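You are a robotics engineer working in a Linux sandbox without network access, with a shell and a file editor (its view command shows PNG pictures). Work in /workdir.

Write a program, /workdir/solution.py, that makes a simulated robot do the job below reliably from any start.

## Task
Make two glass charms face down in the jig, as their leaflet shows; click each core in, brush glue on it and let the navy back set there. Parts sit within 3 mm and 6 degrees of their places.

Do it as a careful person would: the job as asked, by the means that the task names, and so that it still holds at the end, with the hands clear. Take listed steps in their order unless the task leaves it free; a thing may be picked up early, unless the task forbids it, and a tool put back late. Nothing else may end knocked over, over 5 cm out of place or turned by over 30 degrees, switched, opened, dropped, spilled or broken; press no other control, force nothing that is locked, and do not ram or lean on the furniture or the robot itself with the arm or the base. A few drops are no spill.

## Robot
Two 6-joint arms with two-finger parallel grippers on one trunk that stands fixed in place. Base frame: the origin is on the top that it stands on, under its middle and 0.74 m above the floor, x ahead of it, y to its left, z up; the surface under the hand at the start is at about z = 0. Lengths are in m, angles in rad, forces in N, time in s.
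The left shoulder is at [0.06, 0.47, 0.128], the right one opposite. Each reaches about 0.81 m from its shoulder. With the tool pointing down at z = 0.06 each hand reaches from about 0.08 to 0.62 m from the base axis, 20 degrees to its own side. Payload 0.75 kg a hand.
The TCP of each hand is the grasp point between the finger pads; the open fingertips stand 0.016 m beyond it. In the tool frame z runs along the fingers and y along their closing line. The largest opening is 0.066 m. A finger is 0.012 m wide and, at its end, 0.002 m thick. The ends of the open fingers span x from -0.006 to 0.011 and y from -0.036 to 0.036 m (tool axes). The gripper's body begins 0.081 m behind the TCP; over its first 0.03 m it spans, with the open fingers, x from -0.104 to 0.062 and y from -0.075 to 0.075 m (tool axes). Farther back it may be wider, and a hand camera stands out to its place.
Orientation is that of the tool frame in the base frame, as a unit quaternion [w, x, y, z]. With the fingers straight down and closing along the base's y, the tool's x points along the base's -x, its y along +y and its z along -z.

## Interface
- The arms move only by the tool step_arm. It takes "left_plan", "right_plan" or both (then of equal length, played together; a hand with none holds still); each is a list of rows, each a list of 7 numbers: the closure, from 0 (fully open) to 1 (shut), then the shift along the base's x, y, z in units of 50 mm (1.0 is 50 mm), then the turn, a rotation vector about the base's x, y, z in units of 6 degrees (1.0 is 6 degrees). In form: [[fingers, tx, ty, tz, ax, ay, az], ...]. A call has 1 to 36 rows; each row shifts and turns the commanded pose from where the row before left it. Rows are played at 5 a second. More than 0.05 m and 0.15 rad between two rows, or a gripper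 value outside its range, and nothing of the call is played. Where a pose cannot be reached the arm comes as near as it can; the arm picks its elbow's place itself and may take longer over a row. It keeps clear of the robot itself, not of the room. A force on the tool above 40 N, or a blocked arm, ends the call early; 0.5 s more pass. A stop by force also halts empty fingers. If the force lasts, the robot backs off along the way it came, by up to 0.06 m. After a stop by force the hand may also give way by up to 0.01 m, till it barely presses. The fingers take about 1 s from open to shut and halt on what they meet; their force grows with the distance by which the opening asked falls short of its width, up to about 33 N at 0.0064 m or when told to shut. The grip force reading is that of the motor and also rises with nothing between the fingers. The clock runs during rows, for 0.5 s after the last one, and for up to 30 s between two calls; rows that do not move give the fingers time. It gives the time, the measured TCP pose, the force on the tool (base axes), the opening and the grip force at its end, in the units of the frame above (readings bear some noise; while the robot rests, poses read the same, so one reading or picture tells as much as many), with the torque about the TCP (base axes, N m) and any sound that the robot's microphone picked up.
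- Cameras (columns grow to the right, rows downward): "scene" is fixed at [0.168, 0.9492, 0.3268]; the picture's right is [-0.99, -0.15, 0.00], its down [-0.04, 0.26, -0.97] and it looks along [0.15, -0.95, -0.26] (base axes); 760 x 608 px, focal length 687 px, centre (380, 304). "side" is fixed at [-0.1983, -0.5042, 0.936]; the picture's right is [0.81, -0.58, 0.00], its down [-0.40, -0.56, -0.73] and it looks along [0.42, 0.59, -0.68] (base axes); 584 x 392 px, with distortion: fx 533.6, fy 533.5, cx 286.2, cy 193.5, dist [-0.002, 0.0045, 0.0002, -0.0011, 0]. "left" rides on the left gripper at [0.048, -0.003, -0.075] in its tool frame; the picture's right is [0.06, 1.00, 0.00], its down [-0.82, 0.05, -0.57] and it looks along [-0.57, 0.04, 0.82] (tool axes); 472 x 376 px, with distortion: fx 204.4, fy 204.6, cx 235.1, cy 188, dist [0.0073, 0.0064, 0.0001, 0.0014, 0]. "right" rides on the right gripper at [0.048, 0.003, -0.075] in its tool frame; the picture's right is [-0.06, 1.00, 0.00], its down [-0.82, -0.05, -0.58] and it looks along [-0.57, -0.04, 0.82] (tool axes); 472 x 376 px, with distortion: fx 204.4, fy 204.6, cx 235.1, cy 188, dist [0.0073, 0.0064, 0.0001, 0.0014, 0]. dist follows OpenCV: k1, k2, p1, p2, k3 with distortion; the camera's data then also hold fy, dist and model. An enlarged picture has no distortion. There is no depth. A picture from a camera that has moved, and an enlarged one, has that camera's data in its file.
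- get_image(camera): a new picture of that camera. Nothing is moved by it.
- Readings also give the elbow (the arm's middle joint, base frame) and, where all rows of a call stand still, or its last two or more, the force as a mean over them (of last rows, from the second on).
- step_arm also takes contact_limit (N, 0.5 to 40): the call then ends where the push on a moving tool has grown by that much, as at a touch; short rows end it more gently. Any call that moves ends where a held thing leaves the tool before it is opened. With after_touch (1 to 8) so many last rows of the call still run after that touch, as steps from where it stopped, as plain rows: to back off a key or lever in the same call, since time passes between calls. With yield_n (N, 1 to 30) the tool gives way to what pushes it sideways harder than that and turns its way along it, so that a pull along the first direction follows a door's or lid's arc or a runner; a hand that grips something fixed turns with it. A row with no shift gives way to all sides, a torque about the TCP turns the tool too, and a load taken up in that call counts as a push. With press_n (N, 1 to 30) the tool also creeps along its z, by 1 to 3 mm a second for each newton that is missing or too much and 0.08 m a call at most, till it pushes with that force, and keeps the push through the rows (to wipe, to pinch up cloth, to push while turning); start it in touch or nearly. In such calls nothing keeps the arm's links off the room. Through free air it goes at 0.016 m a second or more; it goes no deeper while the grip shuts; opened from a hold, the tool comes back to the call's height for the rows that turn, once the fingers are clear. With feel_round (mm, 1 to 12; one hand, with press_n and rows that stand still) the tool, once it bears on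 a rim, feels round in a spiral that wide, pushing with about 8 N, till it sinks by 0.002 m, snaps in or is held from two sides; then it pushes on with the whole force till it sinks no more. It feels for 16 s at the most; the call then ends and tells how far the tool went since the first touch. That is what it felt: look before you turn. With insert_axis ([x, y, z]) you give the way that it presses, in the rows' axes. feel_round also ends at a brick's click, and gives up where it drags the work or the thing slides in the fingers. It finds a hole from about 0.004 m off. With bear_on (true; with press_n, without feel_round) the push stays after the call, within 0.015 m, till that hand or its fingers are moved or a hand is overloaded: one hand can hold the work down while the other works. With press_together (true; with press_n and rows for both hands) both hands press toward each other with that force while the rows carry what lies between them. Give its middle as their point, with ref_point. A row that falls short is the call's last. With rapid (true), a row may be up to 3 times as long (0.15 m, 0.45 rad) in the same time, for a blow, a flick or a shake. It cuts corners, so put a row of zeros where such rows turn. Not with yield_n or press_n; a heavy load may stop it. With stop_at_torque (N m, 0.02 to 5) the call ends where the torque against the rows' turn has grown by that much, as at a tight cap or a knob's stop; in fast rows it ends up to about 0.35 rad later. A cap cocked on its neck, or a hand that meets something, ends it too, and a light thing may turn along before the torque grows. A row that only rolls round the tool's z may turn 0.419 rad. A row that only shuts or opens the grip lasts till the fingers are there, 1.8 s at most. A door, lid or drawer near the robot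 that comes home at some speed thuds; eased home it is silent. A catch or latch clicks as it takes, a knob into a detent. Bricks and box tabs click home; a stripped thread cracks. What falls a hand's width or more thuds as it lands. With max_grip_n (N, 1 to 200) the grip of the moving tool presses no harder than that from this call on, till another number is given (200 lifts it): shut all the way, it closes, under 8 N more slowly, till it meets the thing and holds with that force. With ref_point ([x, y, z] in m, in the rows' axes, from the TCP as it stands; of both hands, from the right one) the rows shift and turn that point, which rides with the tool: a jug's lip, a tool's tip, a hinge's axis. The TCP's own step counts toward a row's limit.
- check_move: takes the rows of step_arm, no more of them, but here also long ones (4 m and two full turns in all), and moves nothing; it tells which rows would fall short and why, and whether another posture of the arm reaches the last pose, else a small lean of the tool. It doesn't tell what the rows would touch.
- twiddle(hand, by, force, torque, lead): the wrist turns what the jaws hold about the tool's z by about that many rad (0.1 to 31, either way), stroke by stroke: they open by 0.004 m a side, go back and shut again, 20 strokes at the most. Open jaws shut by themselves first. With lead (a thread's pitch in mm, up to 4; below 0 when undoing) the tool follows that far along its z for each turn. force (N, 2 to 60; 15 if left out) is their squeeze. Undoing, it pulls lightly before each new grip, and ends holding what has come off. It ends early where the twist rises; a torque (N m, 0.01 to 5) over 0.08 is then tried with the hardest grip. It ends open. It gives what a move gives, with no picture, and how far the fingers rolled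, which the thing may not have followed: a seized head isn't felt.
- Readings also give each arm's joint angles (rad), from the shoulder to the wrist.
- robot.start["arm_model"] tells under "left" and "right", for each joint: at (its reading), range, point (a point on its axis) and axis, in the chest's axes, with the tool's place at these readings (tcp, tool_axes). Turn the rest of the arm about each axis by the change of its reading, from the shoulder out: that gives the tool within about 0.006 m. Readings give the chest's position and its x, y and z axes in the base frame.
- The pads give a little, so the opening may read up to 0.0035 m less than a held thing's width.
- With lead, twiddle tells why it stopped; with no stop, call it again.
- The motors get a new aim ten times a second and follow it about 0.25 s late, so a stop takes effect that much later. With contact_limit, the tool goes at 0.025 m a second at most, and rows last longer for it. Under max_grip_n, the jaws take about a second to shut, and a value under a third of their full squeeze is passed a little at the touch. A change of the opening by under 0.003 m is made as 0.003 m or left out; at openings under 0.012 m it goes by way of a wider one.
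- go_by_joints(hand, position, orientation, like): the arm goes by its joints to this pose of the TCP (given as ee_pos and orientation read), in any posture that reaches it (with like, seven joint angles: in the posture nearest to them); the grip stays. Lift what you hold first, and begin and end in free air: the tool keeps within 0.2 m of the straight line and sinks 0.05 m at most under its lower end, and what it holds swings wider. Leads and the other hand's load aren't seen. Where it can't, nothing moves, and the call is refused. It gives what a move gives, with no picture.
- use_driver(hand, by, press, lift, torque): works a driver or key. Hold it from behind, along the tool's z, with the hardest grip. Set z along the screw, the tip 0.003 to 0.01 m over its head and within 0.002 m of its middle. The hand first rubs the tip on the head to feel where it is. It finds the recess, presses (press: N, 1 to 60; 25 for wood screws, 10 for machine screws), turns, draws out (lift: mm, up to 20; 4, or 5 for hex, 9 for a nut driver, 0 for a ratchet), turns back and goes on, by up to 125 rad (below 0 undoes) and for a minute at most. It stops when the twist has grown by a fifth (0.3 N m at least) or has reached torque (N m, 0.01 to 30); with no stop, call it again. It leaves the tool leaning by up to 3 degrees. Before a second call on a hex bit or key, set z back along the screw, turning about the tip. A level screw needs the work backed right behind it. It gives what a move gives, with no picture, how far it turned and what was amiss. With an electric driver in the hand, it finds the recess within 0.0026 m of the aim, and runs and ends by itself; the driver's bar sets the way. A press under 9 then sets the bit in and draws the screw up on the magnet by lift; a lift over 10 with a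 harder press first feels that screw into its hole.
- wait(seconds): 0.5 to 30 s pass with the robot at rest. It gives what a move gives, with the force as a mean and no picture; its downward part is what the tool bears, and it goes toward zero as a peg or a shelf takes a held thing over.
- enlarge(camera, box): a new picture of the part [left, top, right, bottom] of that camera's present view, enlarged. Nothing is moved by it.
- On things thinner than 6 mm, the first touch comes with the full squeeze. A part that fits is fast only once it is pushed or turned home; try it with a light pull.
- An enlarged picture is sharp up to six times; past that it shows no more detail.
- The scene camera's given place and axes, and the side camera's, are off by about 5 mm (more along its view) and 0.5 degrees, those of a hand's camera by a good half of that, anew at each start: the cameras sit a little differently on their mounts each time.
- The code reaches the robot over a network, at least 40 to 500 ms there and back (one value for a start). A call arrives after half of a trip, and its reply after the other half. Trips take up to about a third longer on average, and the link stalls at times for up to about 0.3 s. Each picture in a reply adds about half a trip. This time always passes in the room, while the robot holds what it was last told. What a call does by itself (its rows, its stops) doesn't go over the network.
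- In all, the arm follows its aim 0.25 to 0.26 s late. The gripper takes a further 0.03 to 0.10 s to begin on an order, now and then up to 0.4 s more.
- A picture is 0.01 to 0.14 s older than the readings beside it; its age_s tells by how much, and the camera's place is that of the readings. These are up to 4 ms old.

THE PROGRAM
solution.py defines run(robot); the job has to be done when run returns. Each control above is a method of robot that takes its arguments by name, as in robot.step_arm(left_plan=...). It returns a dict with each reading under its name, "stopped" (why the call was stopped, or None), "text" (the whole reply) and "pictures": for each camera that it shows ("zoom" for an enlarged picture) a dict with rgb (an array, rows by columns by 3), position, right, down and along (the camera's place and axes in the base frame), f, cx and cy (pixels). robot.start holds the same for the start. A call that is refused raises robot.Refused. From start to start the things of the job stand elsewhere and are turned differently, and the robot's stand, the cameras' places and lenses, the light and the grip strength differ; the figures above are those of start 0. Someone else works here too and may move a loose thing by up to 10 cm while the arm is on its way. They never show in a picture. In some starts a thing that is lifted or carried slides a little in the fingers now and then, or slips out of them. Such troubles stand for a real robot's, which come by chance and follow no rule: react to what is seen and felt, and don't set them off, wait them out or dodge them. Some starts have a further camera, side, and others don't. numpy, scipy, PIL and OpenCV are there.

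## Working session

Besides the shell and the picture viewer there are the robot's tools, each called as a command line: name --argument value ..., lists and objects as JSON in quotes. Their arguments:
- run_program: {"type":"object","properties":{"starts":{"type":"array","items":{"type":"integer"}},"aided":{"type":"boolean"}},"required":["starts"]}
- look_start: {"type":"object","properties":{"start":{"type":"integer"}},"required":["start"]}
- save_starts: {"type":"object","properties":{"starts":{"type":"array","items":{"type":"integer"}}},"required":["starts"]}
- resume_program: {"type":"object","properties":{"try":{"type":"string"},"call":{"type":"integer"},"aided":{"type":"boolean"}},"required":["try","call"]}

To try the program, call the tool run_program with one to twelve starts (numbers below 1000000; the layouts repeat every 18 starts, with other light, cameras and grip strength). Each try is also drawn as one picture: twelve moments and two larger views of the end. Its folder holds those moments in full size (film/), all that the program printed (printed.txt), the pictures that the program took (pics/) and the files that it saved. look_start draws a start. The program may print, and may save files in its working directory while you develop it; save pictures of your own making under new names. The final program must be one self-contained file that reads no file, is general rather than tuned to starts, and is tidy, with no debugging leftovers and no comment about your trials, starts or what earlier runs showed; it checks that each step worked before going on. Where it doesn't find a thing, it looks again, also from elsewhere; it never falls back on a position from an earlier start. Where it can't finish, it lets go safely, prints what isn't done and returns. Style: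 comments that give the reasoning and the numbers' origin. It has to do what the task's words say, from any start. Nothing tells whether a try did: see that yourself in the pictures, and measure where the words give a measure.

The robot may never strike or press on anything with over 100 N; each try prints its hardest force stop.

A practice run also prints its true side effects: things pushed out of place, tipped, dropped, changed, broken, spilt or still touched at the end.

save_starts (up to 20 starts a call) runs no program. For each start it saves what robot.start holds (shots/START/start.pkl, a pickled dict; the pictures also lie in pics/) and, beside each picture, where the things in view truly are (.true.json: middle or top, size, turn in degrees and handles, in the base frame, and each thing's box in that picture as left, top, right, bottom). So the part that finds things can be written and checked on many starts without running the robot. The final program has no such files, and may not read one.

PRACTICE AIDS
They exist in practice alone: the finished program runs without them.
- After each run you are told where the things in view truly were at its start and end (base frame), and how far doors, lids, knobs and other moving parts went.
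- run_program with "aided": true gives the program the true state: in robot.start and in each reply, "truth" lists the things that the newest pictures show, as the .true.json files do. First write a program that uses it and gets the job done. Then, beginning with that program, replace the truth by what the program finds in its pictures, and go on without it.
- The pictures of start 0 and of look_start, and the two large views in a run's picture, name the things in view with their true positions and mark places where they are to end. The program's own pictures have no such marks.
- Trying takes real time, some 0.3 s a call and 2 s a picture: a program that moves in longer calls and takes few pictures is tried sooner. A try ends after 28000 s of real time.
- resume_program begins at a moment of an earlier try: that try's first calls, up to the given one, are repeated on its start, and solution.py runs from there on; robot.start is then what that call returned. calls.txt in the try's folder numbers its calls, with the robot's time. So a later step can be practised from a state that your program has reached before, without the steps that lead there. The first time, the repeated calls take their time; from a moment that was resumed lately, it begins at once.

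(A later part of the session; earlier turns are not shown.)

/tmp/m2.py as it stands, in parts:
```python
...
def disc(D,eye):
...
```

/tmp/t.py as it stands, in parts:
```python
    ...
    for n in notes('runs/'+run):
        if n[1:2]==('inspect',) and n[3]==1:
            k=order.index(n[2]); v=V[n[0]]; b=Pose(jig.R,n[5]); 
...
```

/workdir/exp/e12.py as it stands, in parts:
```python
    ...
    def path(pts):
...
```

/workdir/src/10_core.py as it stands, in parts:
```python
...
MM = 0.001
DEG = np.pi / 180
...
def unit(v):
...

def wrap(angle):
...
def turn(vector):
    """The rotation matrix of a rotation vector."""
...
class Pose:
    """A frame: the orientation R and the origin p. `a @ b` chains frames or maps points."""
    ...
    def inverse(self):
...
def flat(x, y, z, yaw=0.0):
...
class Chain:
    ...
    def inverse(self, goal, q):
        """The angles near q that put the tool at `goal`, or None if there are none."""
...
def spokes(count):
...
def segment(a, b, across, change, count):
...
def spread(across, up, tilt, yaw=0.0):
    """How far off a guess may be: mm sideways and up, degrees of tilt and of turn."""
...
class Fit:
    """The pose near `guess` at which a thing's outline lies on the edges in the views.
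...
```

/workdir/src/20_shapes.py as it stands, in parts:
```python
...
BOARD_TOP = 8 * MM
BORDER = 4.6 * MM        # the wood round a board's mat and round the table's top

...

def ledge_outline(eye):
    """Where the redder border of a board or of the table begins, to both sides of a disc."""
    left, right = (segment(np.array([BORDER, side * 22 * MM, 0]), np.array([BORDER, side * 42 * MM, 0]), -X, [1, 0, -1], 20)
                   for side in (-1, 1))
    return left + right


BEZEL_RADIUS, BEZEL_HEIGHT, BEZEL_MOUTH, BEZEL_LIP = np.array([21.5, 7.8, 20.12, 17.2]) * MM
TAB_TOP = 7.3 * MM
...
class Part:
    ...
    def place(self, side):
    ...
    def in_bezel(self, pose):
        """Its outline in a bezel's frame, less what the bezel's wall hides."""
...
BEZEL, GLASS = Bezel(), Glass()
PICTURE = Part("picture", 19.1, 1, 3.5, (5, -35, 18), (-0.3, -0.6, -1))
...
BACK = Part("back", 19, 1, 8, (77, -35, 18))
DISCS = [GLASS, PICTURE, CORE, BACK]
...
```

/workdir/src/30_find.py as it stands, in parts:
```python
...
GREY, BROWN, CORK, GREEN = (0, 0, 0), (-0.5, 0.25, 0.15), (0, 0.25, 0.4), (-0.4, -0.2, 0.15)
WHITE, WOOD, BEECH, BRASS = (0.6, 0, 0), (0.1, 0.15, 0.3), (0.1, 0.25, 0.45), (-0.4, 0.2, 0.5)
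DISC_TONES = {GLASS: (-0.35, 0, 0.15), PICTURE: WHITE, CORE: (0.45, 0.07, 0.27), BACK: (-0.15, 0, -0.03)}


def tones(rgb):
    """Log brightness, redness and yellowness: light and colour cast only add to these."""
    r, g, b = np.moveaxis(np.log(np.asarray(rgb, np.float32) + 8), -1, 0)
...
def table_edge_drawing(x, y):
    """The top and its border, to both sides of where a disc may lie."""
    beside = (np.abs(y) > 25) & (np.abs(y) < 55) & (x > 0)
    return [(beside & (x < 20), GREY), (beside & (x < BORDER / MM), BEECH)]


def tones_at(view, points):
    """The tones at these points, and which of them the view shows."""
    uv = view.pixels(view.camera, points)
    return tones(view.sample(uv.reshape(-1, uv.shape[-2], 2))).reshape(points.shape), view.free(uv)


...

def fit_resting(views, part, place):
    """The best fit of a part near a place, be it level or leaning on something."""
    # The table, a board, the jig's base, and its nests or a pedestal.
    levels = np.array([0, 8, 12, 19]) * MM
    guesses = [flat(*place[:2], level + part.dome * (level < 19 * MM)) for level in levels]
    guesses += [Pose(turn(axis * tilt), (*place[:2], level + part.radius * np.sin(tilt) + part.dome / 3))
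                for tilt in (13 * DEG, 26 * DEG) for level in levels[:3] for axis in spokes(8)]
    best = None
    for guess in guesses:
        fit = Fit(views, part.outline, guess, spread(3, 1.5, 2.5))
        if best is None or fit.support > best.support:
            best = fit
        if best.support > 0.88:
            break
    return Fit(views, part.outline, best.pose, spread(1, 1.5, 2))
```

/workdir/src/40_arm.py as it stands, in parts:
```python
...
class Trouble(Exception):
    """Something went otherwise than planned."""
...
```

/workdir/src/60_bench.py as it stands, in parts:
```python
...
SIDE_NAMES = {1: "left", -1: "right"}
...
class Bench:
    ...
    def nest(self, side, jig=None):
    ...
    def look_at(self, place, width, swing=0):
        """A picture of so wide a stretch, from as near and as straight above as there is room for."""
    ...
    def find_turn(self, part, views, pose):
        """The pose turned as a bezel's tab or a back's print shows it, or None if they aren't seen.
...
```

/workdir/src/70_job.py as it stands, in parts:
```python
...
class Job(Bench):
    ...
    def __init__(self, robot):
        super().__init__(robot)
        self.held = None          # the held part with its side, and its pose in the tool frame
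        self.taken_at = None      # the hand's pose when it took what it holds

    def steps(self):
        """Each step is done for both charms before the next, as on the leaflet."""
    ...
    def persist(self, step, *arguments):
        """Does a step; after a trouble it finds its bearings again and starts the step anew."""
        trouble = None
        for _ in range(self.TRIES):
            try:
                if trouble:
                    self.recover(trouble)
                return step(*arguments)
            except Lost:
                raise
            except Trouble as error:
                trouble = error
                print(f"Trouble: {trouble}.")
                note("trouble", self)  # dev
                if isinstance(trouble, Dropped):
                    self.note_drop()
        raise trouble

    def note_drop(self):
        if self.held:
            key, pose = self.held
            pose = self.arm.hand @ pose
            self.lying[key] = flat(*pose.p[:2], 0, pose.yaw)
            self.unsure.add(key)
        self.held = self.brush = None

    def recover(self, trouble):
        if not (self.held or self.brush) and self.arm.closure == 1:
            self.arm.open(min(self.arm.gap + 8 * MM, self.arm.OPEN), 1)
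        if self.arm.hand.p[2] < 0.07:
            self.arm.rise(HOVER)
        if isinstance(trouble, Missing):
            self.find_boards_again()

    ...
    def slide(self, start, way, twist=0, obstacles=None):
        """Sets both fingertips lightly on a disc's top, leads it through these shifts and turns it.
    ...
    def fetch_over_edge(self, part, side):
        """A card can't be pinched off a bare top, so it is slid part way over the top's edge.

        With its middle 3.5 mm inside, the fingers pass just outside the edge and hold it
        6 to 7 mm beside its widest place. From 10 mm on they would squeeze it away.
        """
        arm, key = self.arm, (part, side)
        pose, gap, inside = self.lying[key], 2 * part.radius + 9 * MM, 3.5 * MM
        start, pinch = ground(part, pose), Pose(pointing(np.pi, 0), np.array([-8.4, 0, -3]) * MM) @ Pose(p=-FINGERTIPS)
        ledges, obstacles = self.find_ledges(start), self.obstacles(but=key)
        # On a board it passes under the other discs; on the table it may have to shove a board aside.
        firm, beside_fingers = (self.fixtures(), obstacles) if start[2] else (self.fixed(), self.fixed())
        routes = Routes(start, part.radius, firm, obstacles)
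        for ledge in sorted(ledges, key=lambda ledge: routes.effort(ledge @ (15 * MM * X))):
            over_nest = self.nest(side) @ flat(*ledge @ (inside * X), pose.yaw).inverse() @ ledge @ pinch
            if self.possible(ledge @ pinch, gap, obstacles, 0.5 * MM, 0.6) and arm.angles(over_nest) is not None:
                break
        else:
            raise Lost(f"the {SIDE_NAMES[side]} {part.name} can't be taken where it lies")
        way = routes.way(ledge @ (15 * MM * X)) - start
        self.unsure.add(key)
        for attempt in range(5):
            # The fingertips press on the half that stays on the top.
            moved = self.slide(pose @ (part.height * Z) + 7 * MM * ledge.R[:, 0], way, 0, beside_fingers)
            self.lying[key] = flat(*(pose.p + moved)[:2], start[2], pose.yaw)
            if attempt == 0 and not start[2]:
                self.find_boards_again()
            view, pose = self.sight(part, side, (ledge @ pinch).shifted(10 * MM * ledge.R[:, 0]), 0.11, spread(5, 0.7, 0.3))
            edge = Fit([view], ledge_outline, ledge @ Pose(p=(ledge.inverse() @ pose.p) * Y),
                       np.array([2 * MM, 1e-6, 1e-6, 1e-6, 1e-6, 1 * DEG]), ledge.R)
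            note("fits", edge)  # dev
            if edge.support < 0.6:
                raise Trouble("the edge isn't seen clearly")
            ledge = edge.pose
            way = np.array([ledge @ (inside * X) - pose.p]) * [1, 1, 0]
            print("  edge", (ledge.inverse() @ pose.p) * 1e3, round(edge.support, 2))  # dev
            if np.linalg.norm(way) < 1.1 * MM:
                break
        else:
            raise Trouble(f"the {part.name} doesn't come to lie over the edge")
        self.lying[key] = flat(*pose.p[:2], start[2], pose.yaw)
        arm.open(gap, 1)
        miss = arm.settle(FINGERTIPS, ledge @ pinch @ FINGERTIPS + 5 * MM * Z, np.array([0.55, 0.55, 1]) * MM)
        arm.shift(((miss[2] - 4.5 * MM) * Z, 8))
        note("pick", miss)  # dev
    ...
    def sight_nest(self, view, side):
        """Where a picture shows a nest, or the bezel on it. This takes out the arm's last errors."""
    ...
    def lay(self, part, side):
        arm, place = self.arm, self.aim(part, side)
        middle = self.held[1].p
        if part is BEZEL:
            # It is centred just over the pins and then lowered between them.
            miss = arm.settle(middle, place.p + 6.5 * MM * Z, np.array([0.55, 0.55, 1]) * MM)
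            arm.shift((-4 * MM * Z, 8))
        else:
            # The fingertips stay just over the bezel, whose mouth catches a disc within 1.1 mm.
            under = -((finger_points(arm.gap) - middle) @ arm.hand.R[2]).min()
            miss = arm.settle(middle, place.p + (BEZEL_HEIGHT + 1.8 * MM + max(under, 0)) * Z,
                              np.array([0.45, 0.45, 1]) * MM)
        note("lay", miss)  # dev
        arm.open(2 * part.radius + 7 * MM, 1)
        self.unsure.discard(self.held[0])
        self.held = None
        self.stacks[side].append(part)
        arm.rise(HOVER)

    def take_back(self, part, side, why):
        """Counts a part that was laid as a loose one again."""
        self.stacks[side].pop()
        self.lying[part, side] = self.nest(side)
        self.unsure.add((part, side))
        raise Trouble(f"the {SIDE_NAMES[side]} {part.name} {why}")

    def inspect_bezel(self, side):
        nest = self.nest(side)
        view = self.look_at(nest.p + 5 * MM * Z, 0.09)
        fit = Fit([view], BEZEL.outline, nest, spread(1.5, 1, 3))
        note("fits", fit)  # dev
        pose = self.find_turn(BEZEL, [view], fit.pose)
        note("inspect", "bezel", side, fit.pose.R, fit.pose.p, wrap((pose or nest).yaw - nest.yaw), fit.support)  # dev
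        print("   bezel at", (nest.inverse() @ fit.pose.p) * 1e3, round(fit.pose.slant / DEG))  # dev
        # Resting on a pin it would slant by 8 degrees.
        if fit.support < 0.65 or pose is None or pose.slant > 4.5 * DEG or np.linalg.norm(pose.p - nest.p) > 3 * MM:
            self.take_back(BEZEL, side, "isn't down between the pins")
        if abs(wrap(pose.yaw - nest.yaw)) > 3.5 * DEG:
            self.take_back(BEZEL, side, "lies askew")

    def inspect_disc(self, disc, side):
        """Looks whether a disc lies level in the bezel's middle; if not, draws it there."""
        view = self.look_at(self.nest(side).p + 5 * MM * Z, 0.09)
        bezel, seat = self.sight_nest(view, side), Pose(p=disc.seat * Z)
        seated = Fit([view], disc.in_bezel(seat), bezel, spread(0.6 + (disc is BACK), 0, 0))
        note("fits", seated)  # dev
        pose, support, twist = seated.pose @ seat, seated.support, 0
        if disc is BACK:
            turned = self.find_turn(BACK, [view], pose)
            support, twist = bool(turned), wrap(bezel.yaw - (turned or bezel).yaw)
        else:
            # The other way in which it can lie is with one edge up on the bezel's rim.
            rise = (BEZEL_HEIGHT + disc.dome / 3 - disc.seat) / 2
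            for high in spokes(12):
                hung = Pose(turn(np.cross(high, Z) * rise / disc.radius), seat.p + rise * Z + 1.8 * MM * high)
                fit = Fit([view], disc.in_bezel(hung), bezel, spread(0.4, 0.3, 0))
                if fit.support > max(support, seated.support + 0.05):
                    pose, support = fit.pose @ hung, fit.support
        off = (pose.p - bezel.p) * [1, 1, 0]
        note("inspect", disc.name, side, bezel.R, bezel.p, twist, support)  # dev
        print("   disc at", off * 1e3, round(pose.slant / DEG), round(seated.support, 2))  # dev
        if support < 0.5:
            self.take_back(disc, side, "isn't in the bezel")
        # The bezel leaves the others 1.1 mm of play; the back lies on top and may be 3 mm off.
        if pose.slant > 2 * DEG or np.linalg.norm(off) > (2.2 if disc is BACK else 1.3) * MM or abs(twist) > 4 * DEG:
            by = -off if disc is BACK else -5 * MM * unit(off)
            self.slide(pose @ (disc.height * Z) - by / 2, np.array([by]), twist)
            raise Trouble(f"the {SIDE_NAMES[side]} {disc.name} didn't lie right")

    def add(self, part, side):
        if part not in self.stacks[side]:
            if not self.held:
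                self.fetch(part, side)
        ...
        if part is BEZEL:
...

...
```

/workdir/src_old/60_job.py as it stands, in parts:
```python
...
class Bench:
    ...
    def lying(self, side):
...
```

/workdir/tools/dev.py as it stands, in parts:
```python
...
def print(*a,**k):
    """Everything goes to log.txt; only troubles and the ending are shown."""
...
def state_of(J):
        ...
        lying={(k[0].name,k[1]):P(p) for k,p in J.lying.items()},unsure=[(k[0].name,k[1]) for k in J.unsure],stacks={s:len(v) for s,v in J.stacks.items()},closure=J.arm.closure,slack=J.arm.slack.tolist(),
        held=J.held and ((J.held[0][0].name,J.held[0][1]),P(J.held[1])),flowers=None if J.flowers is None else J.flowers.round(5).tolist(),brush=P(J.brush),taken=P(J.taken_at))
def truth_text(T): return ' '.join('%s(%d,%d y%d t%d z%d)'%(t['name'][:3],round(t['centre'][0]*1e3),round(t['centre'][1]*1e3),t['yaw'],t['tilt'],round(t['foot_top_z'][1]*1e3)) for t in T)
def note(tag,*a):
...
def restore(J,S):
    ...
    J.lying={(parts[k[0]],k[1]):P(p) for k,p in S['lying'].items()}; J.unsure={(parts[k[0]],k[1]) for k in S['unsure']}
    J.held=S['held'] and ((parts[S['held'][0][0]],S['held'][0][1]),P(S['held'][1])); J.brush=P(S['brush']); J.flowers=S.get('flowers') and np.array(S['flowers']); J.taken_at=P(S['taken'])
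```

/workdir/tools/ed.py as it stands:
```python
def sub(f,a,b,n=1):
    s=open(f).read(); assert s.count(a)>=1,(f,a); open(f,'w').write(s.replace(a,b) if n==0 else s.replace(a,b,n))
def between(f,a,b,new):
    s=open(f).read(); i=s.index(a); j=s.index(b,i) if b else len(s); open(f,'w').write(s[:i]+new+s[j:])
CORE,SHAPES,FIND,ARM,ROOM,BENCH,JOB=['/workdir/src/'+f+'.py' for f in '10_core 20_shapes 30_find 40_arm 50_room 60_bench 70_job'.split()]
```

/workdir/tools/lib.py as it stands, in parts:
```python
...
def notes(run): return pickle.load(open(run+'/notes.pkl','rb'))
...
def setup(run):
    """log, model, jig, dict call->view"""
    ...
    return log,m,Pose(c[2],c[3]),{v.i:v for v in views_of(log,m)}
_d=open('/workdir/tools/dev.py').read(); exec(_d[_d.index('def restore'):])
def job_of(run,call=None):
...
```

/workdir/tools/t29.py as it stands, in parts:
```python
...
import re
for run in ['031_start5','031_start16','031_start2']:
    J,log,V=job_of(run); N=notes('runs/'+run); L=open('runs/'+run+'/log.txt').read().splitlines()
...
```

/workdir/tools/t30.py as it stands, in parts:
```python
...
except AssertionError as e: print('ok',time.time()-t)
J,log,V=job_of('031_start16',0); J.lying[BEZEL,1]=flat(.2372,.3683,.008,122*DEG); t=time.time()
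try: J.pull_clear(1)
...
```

```bash
cd /workdir && sed -i "s/if n\[1:2\]==('inspect',) and n\[3\]==1:/if n[0] not in ('cal','state') and n[1]=='inspect' and n[3]==1:/" /tmp/t.py; python /tmp/t.py | sort -k2,2 -s
```

```text
start2 back     own [0.8  0.98 0.99 0.56] next  [-0.26 -0.25 -0.49]
start5 back     own [0.68 0.96 0.95 0.58] next  [-0.16 -0.22 -0.47]
start16 back     own [0.84 0.95 0.94 0.56] next  [-0.14 -0.24 -0.51]
start17 back     own [0.83 1.   1.   0.57] next  [-0.22 -0.23 -0.49]
start4 back     own [0.82 1.   1.   0.58] next  [-0.23 -0.24 -0.49]
start2 bezel    own  next [0.47 0.47 0.49 0.38] [-0.44 -0.09 -0.37]
start5 bezel    own  next [0.39 0.47 0.49 0.4 ] [-0.75 -0.06 -0.33]
start16 bezel    own  next [0.3  0.53 0.53 0.38] [-0.63 -0.08 -0.36]
start17 bezel    own  next [0.46 0.55 0.54 0.41] [-0.75 -0.01 -0.25]
start11 bezel    own  next [0.39 0.52 0.44 0.38] [-0.79 -0.03 -0.31]
start4 bezel    own  next [0.43 0.51 0.45 0.35] [-0.47 -0.09 -0.37]
start2 core     own [0.99 0.99 0.99 0.47] next [0.99 0.99 0.99 0.53] [ 0.63 -0.19 -0.24]
start5 core     own [0.98 0.98 0.97 0.4 ] next [0.9  0.9  0.91 0.51] [ 0.66 -0.18 -0.2 ]
start16 core     own [0.99 1.   0.98 0.49] next [0.86 0.84 0.89 0.52] [ 0.5  -0.17 -0.2 ]
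start17 core     own [1.   1.   1.   0.47] next [0.94 0.95 0.97 0.51] [ 0.63 -0.18 -0.21]
start11 core     own [1.   1.   1.   0.46] next [1.  1.  1.  0.5] [ 0.59 -0.17 -0.21]
start4 core     own [1.   1.   1.   0.45] next [0.99 1.   1.   0.51] [ 0.64 -0.17 -0.22]
start2 glass    own [0.98 0.56 0.49 0.51] next [0.99 0.76 0.57 0.35] [-0.31 -0.16 -0.4 ]
start5 glass    own [0.89 0.48 0.51 0.46] next [0.8  0.86 0.56 0.62] [-0.18 -0.18 -0.39]
start16 glass    own [0.85 0.48 0.53 0.47] next [1.   0.8  0.64 0.68] [-0.25 -0.2  -0.42]
start17 glass    own [0.92 0.53 0.53 0.52] next [0.72 0.83 0.66 0.66] [-0.26 -0.18 -0.39]
start11 glass    own [0.89 0.51 0.51 0.49] next [1.   0.71 0.64 0.59] [-0.28 -0.19 -0.41]
start4 glass    own [0.96 0.48 0.46 0.43] next [0.56 0.84 0.61 0.58] [-0.24 -0.17 -0.39]
start2 picture  own [0.97 0.76 0.64 0.64] next [0.48 0.72 0.76 0.62] [ 0.77 -0.24 -0.41]
start5 picture  own [1.   0.68 0.75 0.45] next [0.44 0.74 0.74 0.52] [ 0.69 -0.24 -0.41]
start16 picture  own [0.97 0.71 0.69 0.65] next [0.46 0.66 0.68 0.6 ] [ 0.63 -0.24 -0.42]
start17 picture  own [0.94 0.68 0.64 0.66] next [0.5  0.68 0.76 0.64] [ 0.71 -0.24 -0.42]
start11 picture  own [1.   0.67 0.71 0.43] next [0.53 0.66 0.72 0.53] [ 0.7  -0.23 -0.41]
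start4 picture  own [0.86 0.8  0.64 0.53] next [0.69 0.8  0.81 0.56] [ 0.73 -0.23 -0.4 ]
```

```bash
cd /workdir && grep -h -A1 "inspect tab" runs/03[012]_*/log.txt | grep -A1 -E "gla" | grep -v "^--" | paste - - | sed -E 's/TRUE.*(gla\([^)]*\)).*disc at/\1/' | cut -c1-120 | sort -k5,5n | head -14
```

```text
193 core 1 [-0.66 -0.54  0.99] 0.9 yaw -49 lean 0 [0.73 0.78 0.03 0.16]	209    inspect tab 7 0.53 TRUE bra(293,201 y-83 
101 glass 1 [-0.96 -0.47  0.44] 0.96 yaw -49 lean 0 [0.42 0.07 0.04 1.  ]	120    inspect tab 7 0.54 TRUE bra(293,201 y-8
361 Done 891	114 glass 1 [-0.61 -1.32  0.05] 0.99 yaw -45 lean 0 [0.36 0.02 0.05 1.06]
374 Done 994	101 glass 1 [-0.07 -0.46  0.06] 0.94 yaw -39 lean 0 [0.4  0.06 0.05 1.1 ]
185 picture -1 [ 0.02 -0.26 -0.16] 0.99 yaw -57 lean 15 [0.13 0.12 0.02 0.02]	201    inspect tab 1 0.55 TRUE bra(294,120
149 picture 1 [-0.8   0.14  0.8 ] 1.0 yaw -49 lean 0 [0.1  0.1  0.01 0.01]	166    inspect tab 7 0.53 TRUE bra(293,201 y-
137 glass -1 [ 0.2  -0.29 -0.22] 1.0 yaw -57 lean 10 [0.33 0.14 0.04 0.61]	160    inspect tab 1 0.55 TRUE bra(294,120 y-
246   click 18 [ 0.3  -1.38 -1.26]	331    inspect tab 7 0.52 TRUE bra(293,202 y-83 t0 z28) gla(284,201 y-90 t0 z23) pic(
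124 glass -1 [ 0.34 -0.63 -0.37] 0.98 yaw -57 lean 0 [0.34 0.11 0.04 0.78]	145    inspect tab 1 0.53 TRUE bra(295,120 y-
170 picture -1 [ 0.39 -0.14 -0.18] 1.0 yaw -57 lean 15 [0.11 0.11 0.01 0.02]	189    inspect tab 1 0.55 TRUE bra(295,120 
119    inspect tab 3 0.53 TRUE bra(345,251 y-87 t0 z28) gla(336,250 y-89 t0 z23)	123 glass -1 [ 0.59 -0.26 -0.24] 0.96 y
160    inspect tab 3 0.54 TRUE bra(344,251 y-87 t0 z28) gla(335,251 y-89 t0 z23) pic(335,251 y-90 t0 z24)	164 picture -1
227    inspect tab 1 0.54 TRUE bra(344,201 y-90 t0 z28) gla(335,201 y-89 t0 z23) pic(335,201 y-90 t0 z24) ink(335,200 y-
131    inspect tab 0 0.55 TRUE bra(344,201 y-90 t0 z28) gla(335,201 y-89 t0 z23)	135 glass -1 [ 0.66 -1.05 -0.04] 1.0 ya
```

```bash
cd /workdir && cat > /tmp/e.py <<'E'
from ed import *
sub(SHAPES,"def ledge_outline(eye):","def ledge_outline(border):")
between(SHAPES,"    left, right = (segment(np.array([BORDER","    return left + right\n\n\nBEZEL_RADIUS",'''    left, right = (segment(np.array([border, side * 22 * MM, 0]), np.array([border, side * 42 * MM, 0]), -X, [1, 0, -1], 20)
                   for side in (-1, 1))
''')
sub(SHAPES,"    return left + right\n\n\nBEZEL_RADIUS","    return lambda eye: left + right\n\n\nBEZEL_RADIUS")
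sub(SHAPES,"BORDER = 4.6 * MM        # the wood round a board's mat and round the table's top","BOARD_BORDER, TABLE_BORDER = 4.6 * MM, 6.6 * MM     # the wood round a board's mat and round the grey top")
between(FIND,"    beside = (np.abs(y) > 25)","def tones_at(",'''    beside = (np.abs(y) > 25) & (np.abs(y) < 55) & (x > 2)
    return [(beside & (x < 22), GREY), (beside & (x < TABLE_BORDER / MM), BEECH)]


''')
sub(FIND,'''def fit_resting(''','''def fit_in_bezel(view, disc, bezel):
    """A disc's pose in or on a bezel, or None if it isn't there."""
    seat = Pose(p=disc.seat * Z)
    fit = Fit([view], disc.in_bezel(seat), bezel, spread(0.6 + (disc is BACK), 0, 0))
    note("fits", fit)  # dev
    pose, support, seated = fit.pose @ seat, fit.support, fit.support
    # Up to 6 mm off the middle it hangs with one edge on the rim; farther off it lies level across that.
    rise = max(BEZEL_HEIGHT + disc.dome / 3 - disc.seat, 0)
    for off, lift, slope, doubt in ((1.8, 0.5, 0.5, 0.4), (4, 0.8, 0.8, 1), (7.5, 1, 0, 1.3), (14, 1, 0, 2.5)):
        for high in spokes(12 if support < 0.9 or off < 2 else 0):
            hung = Pose(turn(np.cross(high, Z) * slope * rise / disc.radius), seat.p + lift * rise * Z + off * MM * high)
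            fit = Fit([view], disc.in_bezel(hung), bezel, spread(doubt, 0.3, 0))
            if fit.support > max(support, seated + 0.05):
                pose, support = fit.pose @ hung, fit.support
    print("   in bezel", round(seated, 2), round(support, 2))  # dev
    if disc is not GLASS:
        # The discs are all of a size, so it takes the colour to tell one from the one under it.
        face, cork = (np.median(seen[free], 0) for seen, free in (
            tones_at(view, pose @ (np.array([6, 9, 12])[:, None, None] * MM * spokes(30) + disc.height * Z)),
            tones_at(view, bezel @ (np.array([25, 27])[:, None, None] * MM * spokes(60)))))
        own, under = (np.linalg.norm((face - cork - TONES_IN_BEZEL[d]) * [0.3, 1, 1])
                      for d in (disc, DISCS[DISCS.index(disc) - 1]))
        if under < own:
            return None
    # An empty bezel has rings that give the glass's outline a support of up to 0.55.
    return pose if support > 0.62 else None


def fit_resting(''')
sub(FIND,'''BACK: (-0.15, 0, -0.03)}
''','''BACK: (-0.15, 0, -0.03)}
# And those of the top layer in a bezel, against the nest's cork.
TONES_IN_BEZEL = {GLASS: (-0.25, -0.18, -0.4), PICTURE: (0.7, -0.24, -0.41), CORE: (0.6, -0.18, -0.21),
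                  BACK: (-0.2, -0.24, -0.49)}
''')
between(JOB,"    def inspect_disc(self, disc, side):","    def add(self, part, side):",'''    def inspect_disc(self, disc, side):
        """Looks whether a disc lies level in the bezel's middle; if not, draws it there."""
        view = self.look_at(self.nest(side).p + 5 * MM * Z, 0.09)
        bezel = self.sight_nest(view, side)
        pose = fit_in_bezel(view, disc, bezel)
        pose = pose and self.find_turn(disc, [view], pose)
        if pose is None:
            self.take_back(disc, side, "isn't in the bezel")
        off, twist = (pose.p - bezel.p) * [1, 1, 0], wrap(bezel.yaw - pose.yaw) * (disc is BACK)
        note("inspect", disc.name, side, bezel.R, bezel.p, twist, 0)  # dev
        print("   disc at", off * 1e3, round(pose.slant / DEG))  # dev
        # The bezel leaves the others 1.1 mm of play; the back lies on top and may be 3 mm off.
        if pose.slant > 2 * DEG or np.linalg.norm(off) > (2.2 if disc is BACK else 1.3) * MM or abs(twist) > 4 * DEG:
            # One that hangs is drawn on against the far wall, so that it drops in.
            by = -off - 3.2 * MM * unit(off) * (disc is not BACK)
            self.slide(pose @ (disc.height * Z) + min(np.linalg.norm(by), 5 * MM) * unit(off) / 2 * (pose.slant > 2 * DEG), np.array([by]), twist)
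            raise Trouble(f"the {SIDE_NAMES[side]} {disc.name} didn't lie right")

''')
between(JOB,"    def take_back(self","    def inspect_bezel",'''    def take_back(self, part, side, why):
        """Counts a part that was taken to be in place as a loose one again."""
        self.stacks[side].pop()
        self.lying[part, side] = self.let_go_at
        self.unsure.add((part, side))
        raise Trouble(f"the {SIDE_NAMES[side]} {part.name} {why}")

''')
between(JOB,"    def note_drop(self):","    def recover(self",'''    def note_release(self):
        """What has left the fingers near its nest counts as laid till a look shows otherwise."""
        (part, side), held = self.held
        pose, self.held = self.arm.hand @ held, None
        self.let_go_at = flat(*pose.p[:2], 0, pose.yaw)
        if np.linalg.norm((pose.p - self.nest(side).p)[:2]) < 0.07:
            self.stacks[side].append(part)
            self.unsure.discard((part, side))
        else:
            self.lying[part, side] = self.let_go_at

''')
sub(JOB,'''                if isinstance(trouble, Dropped):
                    self.note_drop()
''','''                if isinstance(trouble, Dropped):
                    self.brush = None
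                    if self.held:
                        self.note_release()
''')
sub(JOB,'''        self.unsure.discard(self.held[0])
        self.held = None
        self.stacks[side].append(part)
''','''        self.note_release()
''')
sub(JOB,'''        self.taken_at = None      # the hand's pose when it took what it holds
''','''        self.taken_at = None      # the hand's pose when it took what it holds
        self.let_go_at = None     # where the last part left the fingers
''')
sub(JOB,"edge = Fit([view], ledge_outline, ledge","edge = Fit([view], ledge_outline(BOARD_BORDER if start[2] else TABLE_BORDER), ledge")
sub(JOB,"np.array([-8.4, 0, -3]) * MM","np.array([-6.8, 0, -3]) * MM")
sub(JOB,"2 * part.radius + 9 * MM, 3.5 * MM","2 * part.radius + 9 * MM, 2.8 * MM")
sub(JOB,"gap, obstacles, 0.5 * MM, 0.6)","gap, obstacles, 0.3 * MM, 0.6)")
between(JOB,"        With its middle 3.5 mm inside",'        """\n        arm, key',"""        With its middle 2.8 mm inside, the fingers pass just outside the edge and hold it some
        4 mm beside its widest place. From 7 mm on they would squeeze it out.
""")
sub(JOB,"if np.linalg.norm(way) < 1.1 * MM:","if 0 < (ledge.inverse() @ pose.p)[0] < inside + 1 * MM:")
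sub("tools/dev.py","J.taken_at=P(S['taken'])","J.taken_at=P(S['taken']); J.let_go_at=P(S.get('letgo'))")
sub("tools/dev.py","taken=P(J.taken_at))","taken=P(J.taken_at),letgo=P(J.let_go_at))")
E
PYTHONPATH=tools python /tmp/e.py; cat > /tmp/t.py <<'E'
import sys,time; sys.path.insert(0,'tools')
from lib import *
import lib
order=['bezel','glass','picture','core','back']
for run in ('031_start2','031_start5','031_start16','032_start17','032_start11','032_start4','031_start8','030_start16','030_start8'):
    log,m,jig,V=setup(run)
    for n in notes('runs/'+run):
        if n[0] not in ('cal','state') and n[1]=='inspect' and len(n)>6:
            k=order.index(n[2]); v=V[n[0]]; b=Pose(jig.R,n[5]); out=[]
            for d in DISCS[max(k-1,0):k+1]:
                L=[]; lib.print=lambda *a:L.append(a[1:]); t=time.time(); p=fit_in_bezel(v,d,b); out.append('%s %s %s'%(d.name,'%.2f %.2f'%L[0],None if p is None else '%.1f %d'%(np.linalg.norm((p.p-b.p)[:2])*1e3,p.slant/DEG)))
            print(n[2].ljust(8),run[4:],*out,'%.1fs'%(time.time()-t))
E
python /tmp/t.py | sort -k1,1 -s | awk '{$2="";print}' | cut -c1-90 | paste - -
```

```text
back  back 0.80 0.99 1.3 0 0.1s	back  back 0.79 0.85 1.2 0 0.6s
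back  back 0.71 0.97 1.2 0 0.1s	back  back 0.86 0.86 0.2 0 0.6s
back  back 0.85 0.91 0.8 0 0.1s	back  back 0.78 0.84 1.3 0 0.6s
back  back 0.83 1.00 1.4 0 0.1s	back  back 0.61 0.72 1.4 0 0.6s
back  back 0.83 1.00 0.9 0 0.1s	back  back 0.93 0.93 0.9 0 0.1s
bezel  glass 0.47 0.47 None 1.3s	bezel  glass 0.41 0.55 None 1.3s
bezel  glass 0.39 0.49 None 0.9s	bezel  glass 0.38 0.52 None 0.9s
bezel  glass 0.30 0.53 None 0.9s	bezel  glass 0.37 0.58 None 0.9s
bezel  glass 0.46 0.55 None 0.9s	bezel  glass 0.49 0.59 None 0.9s
bezel  glass 0.39 0.52 None 0.9s	bezel  glass 0.38 0.56 None 0.9s
bezel  glass 0.43 0.51 None 0.9s	bezel  glass 0.42 0.54 None 0.9s
bezel  glass 0.28 0.47 None 1.0s	bezel  glass 0.39 0.52 None 1.0s
core  core 0.99 0.99 0.4 0 back 0.99 0.99 None 0.1s	core  core 0.98 0.98 0.3 0 back 0.98 0.98 None 0.1s
core  core 0.98 0.98 0.3 0 back 0.90 0.90 None 0.6s	core  core 0.96 0.96 0.3 0 back 0.95 0.95 None 0.1s
core  core 0.99 0.99 0.1 0 back 0.86 0.86 None 0.6s	core  core 0.97 0.97 0.3 0 back 0.80 0.80 None 0.6s
core  core 1.00 1.00 0.3 0 back 0.95 0.95 None 0.1s	core  core 0.99 0.99 0.1 0 back 0.97 0.97 None 0.1s
core  core 1.00 1.00 0.1 0 back 0.99 0.99 None 0.1s	core  core 0.97 0.97 0.3 0 back 0.81 0.81 None 0.6s
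core  core 1.00 1.00 0.3 0 back 0.99 0.99 None 0.1s	core  core 0.97 0.97 0.4 0 back 0.91 0.91 None 0.1s
core  core 1.00 1.00 0.3 0 back 0.99 0.99 None 0.1s	core  core 0.54 0.82 1.9 2 back 0.77 0.82 None 0.6s
glass  glass 0.98 0.98 0.4 0 picture 0.99 0.99 None 0.1s	glass  glass 0.96 0.96 0.1 0 picture 0.72 0.80 None 0.6s
glass  glass 0.89 0.89 0.1 0 picture 0.80 0.86 None 0.6s	glass  glass 0.86 0.86 0.1 0 picture 0.80 0.80 None 0.6s
glass  glass 0.85 0.85 0.3 0 picture 1.00 1.00 None 0.1s	glass  glass 0.85 0.85 0.3 0 picture 0.89 0.89 None 0.6s
glass  glass 0.92 0.92 0.4 0 picture 0.72 0.83 None 0.6s	glass  glass 0.87 0.87 0.4 0 picture 0.97 0.97 None 0.1s
glass  glass 0.89 0.89 0.4 0 picture 1.00 1.00 None 0.1s	glass  glass 0.89 0.89 0.5 0 picture 1.00 1.00 None 0.1s
glass  glass 0.96 0.96 0.1 0 picture 0.56 0.84 None 0.6s	glass  glass 0.47 0.68 1.8 12 picture 0.49 0.84 None 0.6s
glass  glass 0.87 0.87 0.4 0 picture 0.96 0.96 None 0.1s	glass  glass 0.95 0.95 0.2 0 picture 0.72 0.77 None 0.6s
glass  glass 0.38 0.66 1.7 12 picture 0.48 0.94 None 0.2s	picture  picture 0.97 0.97 0.1 0 core 0.48 0.76 None 0.6s
picture  picture 0.99 0.99 0.5 0 core 0.47 0.71 None 0.6s	picture  picture 1.00 1.00 0.5 0 core 0.44 0.74 None 0.6s
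picture  picture 0.97 0.97 0.3 0 core 0.49 0.59 None 0.6s	picture  picture 0.97 0.97 0.1 0 core 0.46 0.69 None 0.6s
picture  picture 0.88 0.88 0.4 0 core 0.45 0.59 None 0.6s	picture  picture 0.94 0.94 0.1 0 core 0.50 0.76 None 0.6s
picture  picture 1.00 1.00 0.4 0 core 0.50 0.75 None 0.6s	picture  picture 1.00 1.00 0.4 0 core 0.53 0.72 None 0.6s
picture  picture 1.00 1.00 0.4 0 core 0.40 0.66 None 0.6s	picture  picture 0.86 0.86 0.1 0 core 0.69 0.81 None 0.6s
picture  picture 0.81 0.81 0.3 0 core 0.42 0.60 None 0.6s	picture  picture 0.97 0.97 0.2 0 core 0.57 0.78 None 0.6s
picture  picture 0.62 0.92 1.1 6 core 0.56 0.70 None 0.6s	
```

```bash
cd /workdir && ls && ls runs | tail -5 && wc -l src/*.py tools/*.py && cat mk.sh && cat exp/all.py && cat exp/g1.py
```

```text
__pycache__
exp
mk.sh
pics
runs
shots
solution.py
src
src_bak1
src_old
start0
tools
view
042_start11
043_start11
044_start11
045_start11
046_start11
   378 src/10_core.py
   210 src/20_shapes.py
   213 src/30_find.py
   171 src/40_arm.py
   117 src/50_room.py
   323 src/60_bench.py
   535 src/70_job.py
    48 tools/cal1.py
    45 tools/cal2.py
     8 tools/calls.py
     8 tools/crop.py
    54 tools/dev.py
    58 tools/dims.py
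     5 tools/ed.py
    14 tools/held.py
     9 tools/jl.py
    48 tools/kin.py
     8 tools/lanes.py
    46 tools/lib.py
    68 tools/meas.py
    20 tools/mkres.py
    10 tools/mont.py
    11 tools/over.py
     8 tools/path.py
    20 tools/rnd.py
    23 tools/rnd2.py
    14 tools/see.py
     9 tools/still.py
    15 tools/t1.py
    32 tools/t10.py
    28 tools/t11.py
    22 tools/t12.py
    12 tools/t13.py
     7 tools/t14.py
    10 tools/t15.py
    19 tools/t16.py
     9 tools/t17.py
    15 tools/t18.py
    16 tools/t19.py
    15 tools/t2.py
    30 tools/t20.py
    16 tools/t21.py
    13 tools/t22.py
    15 tools/t23.py
    17 tools/t24.py
    21 tools/t25.py
    10 tools/t26.py
    16 tools/t27.py
    17 tools/t28.py
    17 tools/t29.py
     8 tools/t3.py
     9 tools/t30.py
    26 tools/t31.py
    18 tools/t32.py
     9 tools/t33.py
    13 tools/t4.py
    10 tools/t5.py
    15 tools/t6.py
    17 tools/t7.py
    10 tools/t8.py
    16 tools/t9.py
    23 tools/tq.py
    11 tools/truth.py
  3038 total
#!/bin/bash
# usage: mk.sh exp/file.py   -> solution.py = src + dev wrapper + experiment
cd /workdir; cat src/[1-8]*.py tools/dev.py "$@" > solution.py; python -m py_compile solution.py && echo built
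def experiment(robot):
    J=Job(robot)
    for name,step,*a in J.steps():
        J.persist(step,*a); note('state',J)
    print('Done',round(J.arm.reply['time']))
def experiment(robot):
    J=resumed(robot); arm=J.arm; J.held=None; arm.closure=0
    J.lying[BACK,1]=flat(.3675,.2635,0,-7*DEG); J.unsure.add((BACK,1))
    J.persist(J.add,BACK,1); note('state',J)
    J.fetch(BACK,-1); place=J.boards[-1]@(np.array([-45,25,8])*MM)
    tool=Pose(pointing(arm.outward(place),5*DEG),place)@Pose(p=-J.held[1].p)
    J.hover(tool.shifted(HOVER*Z)); J.note_drop(); arm.open(47*MM,1)
    J.persist(J.add,BACK,-1); note('state',J); print('Done')
```

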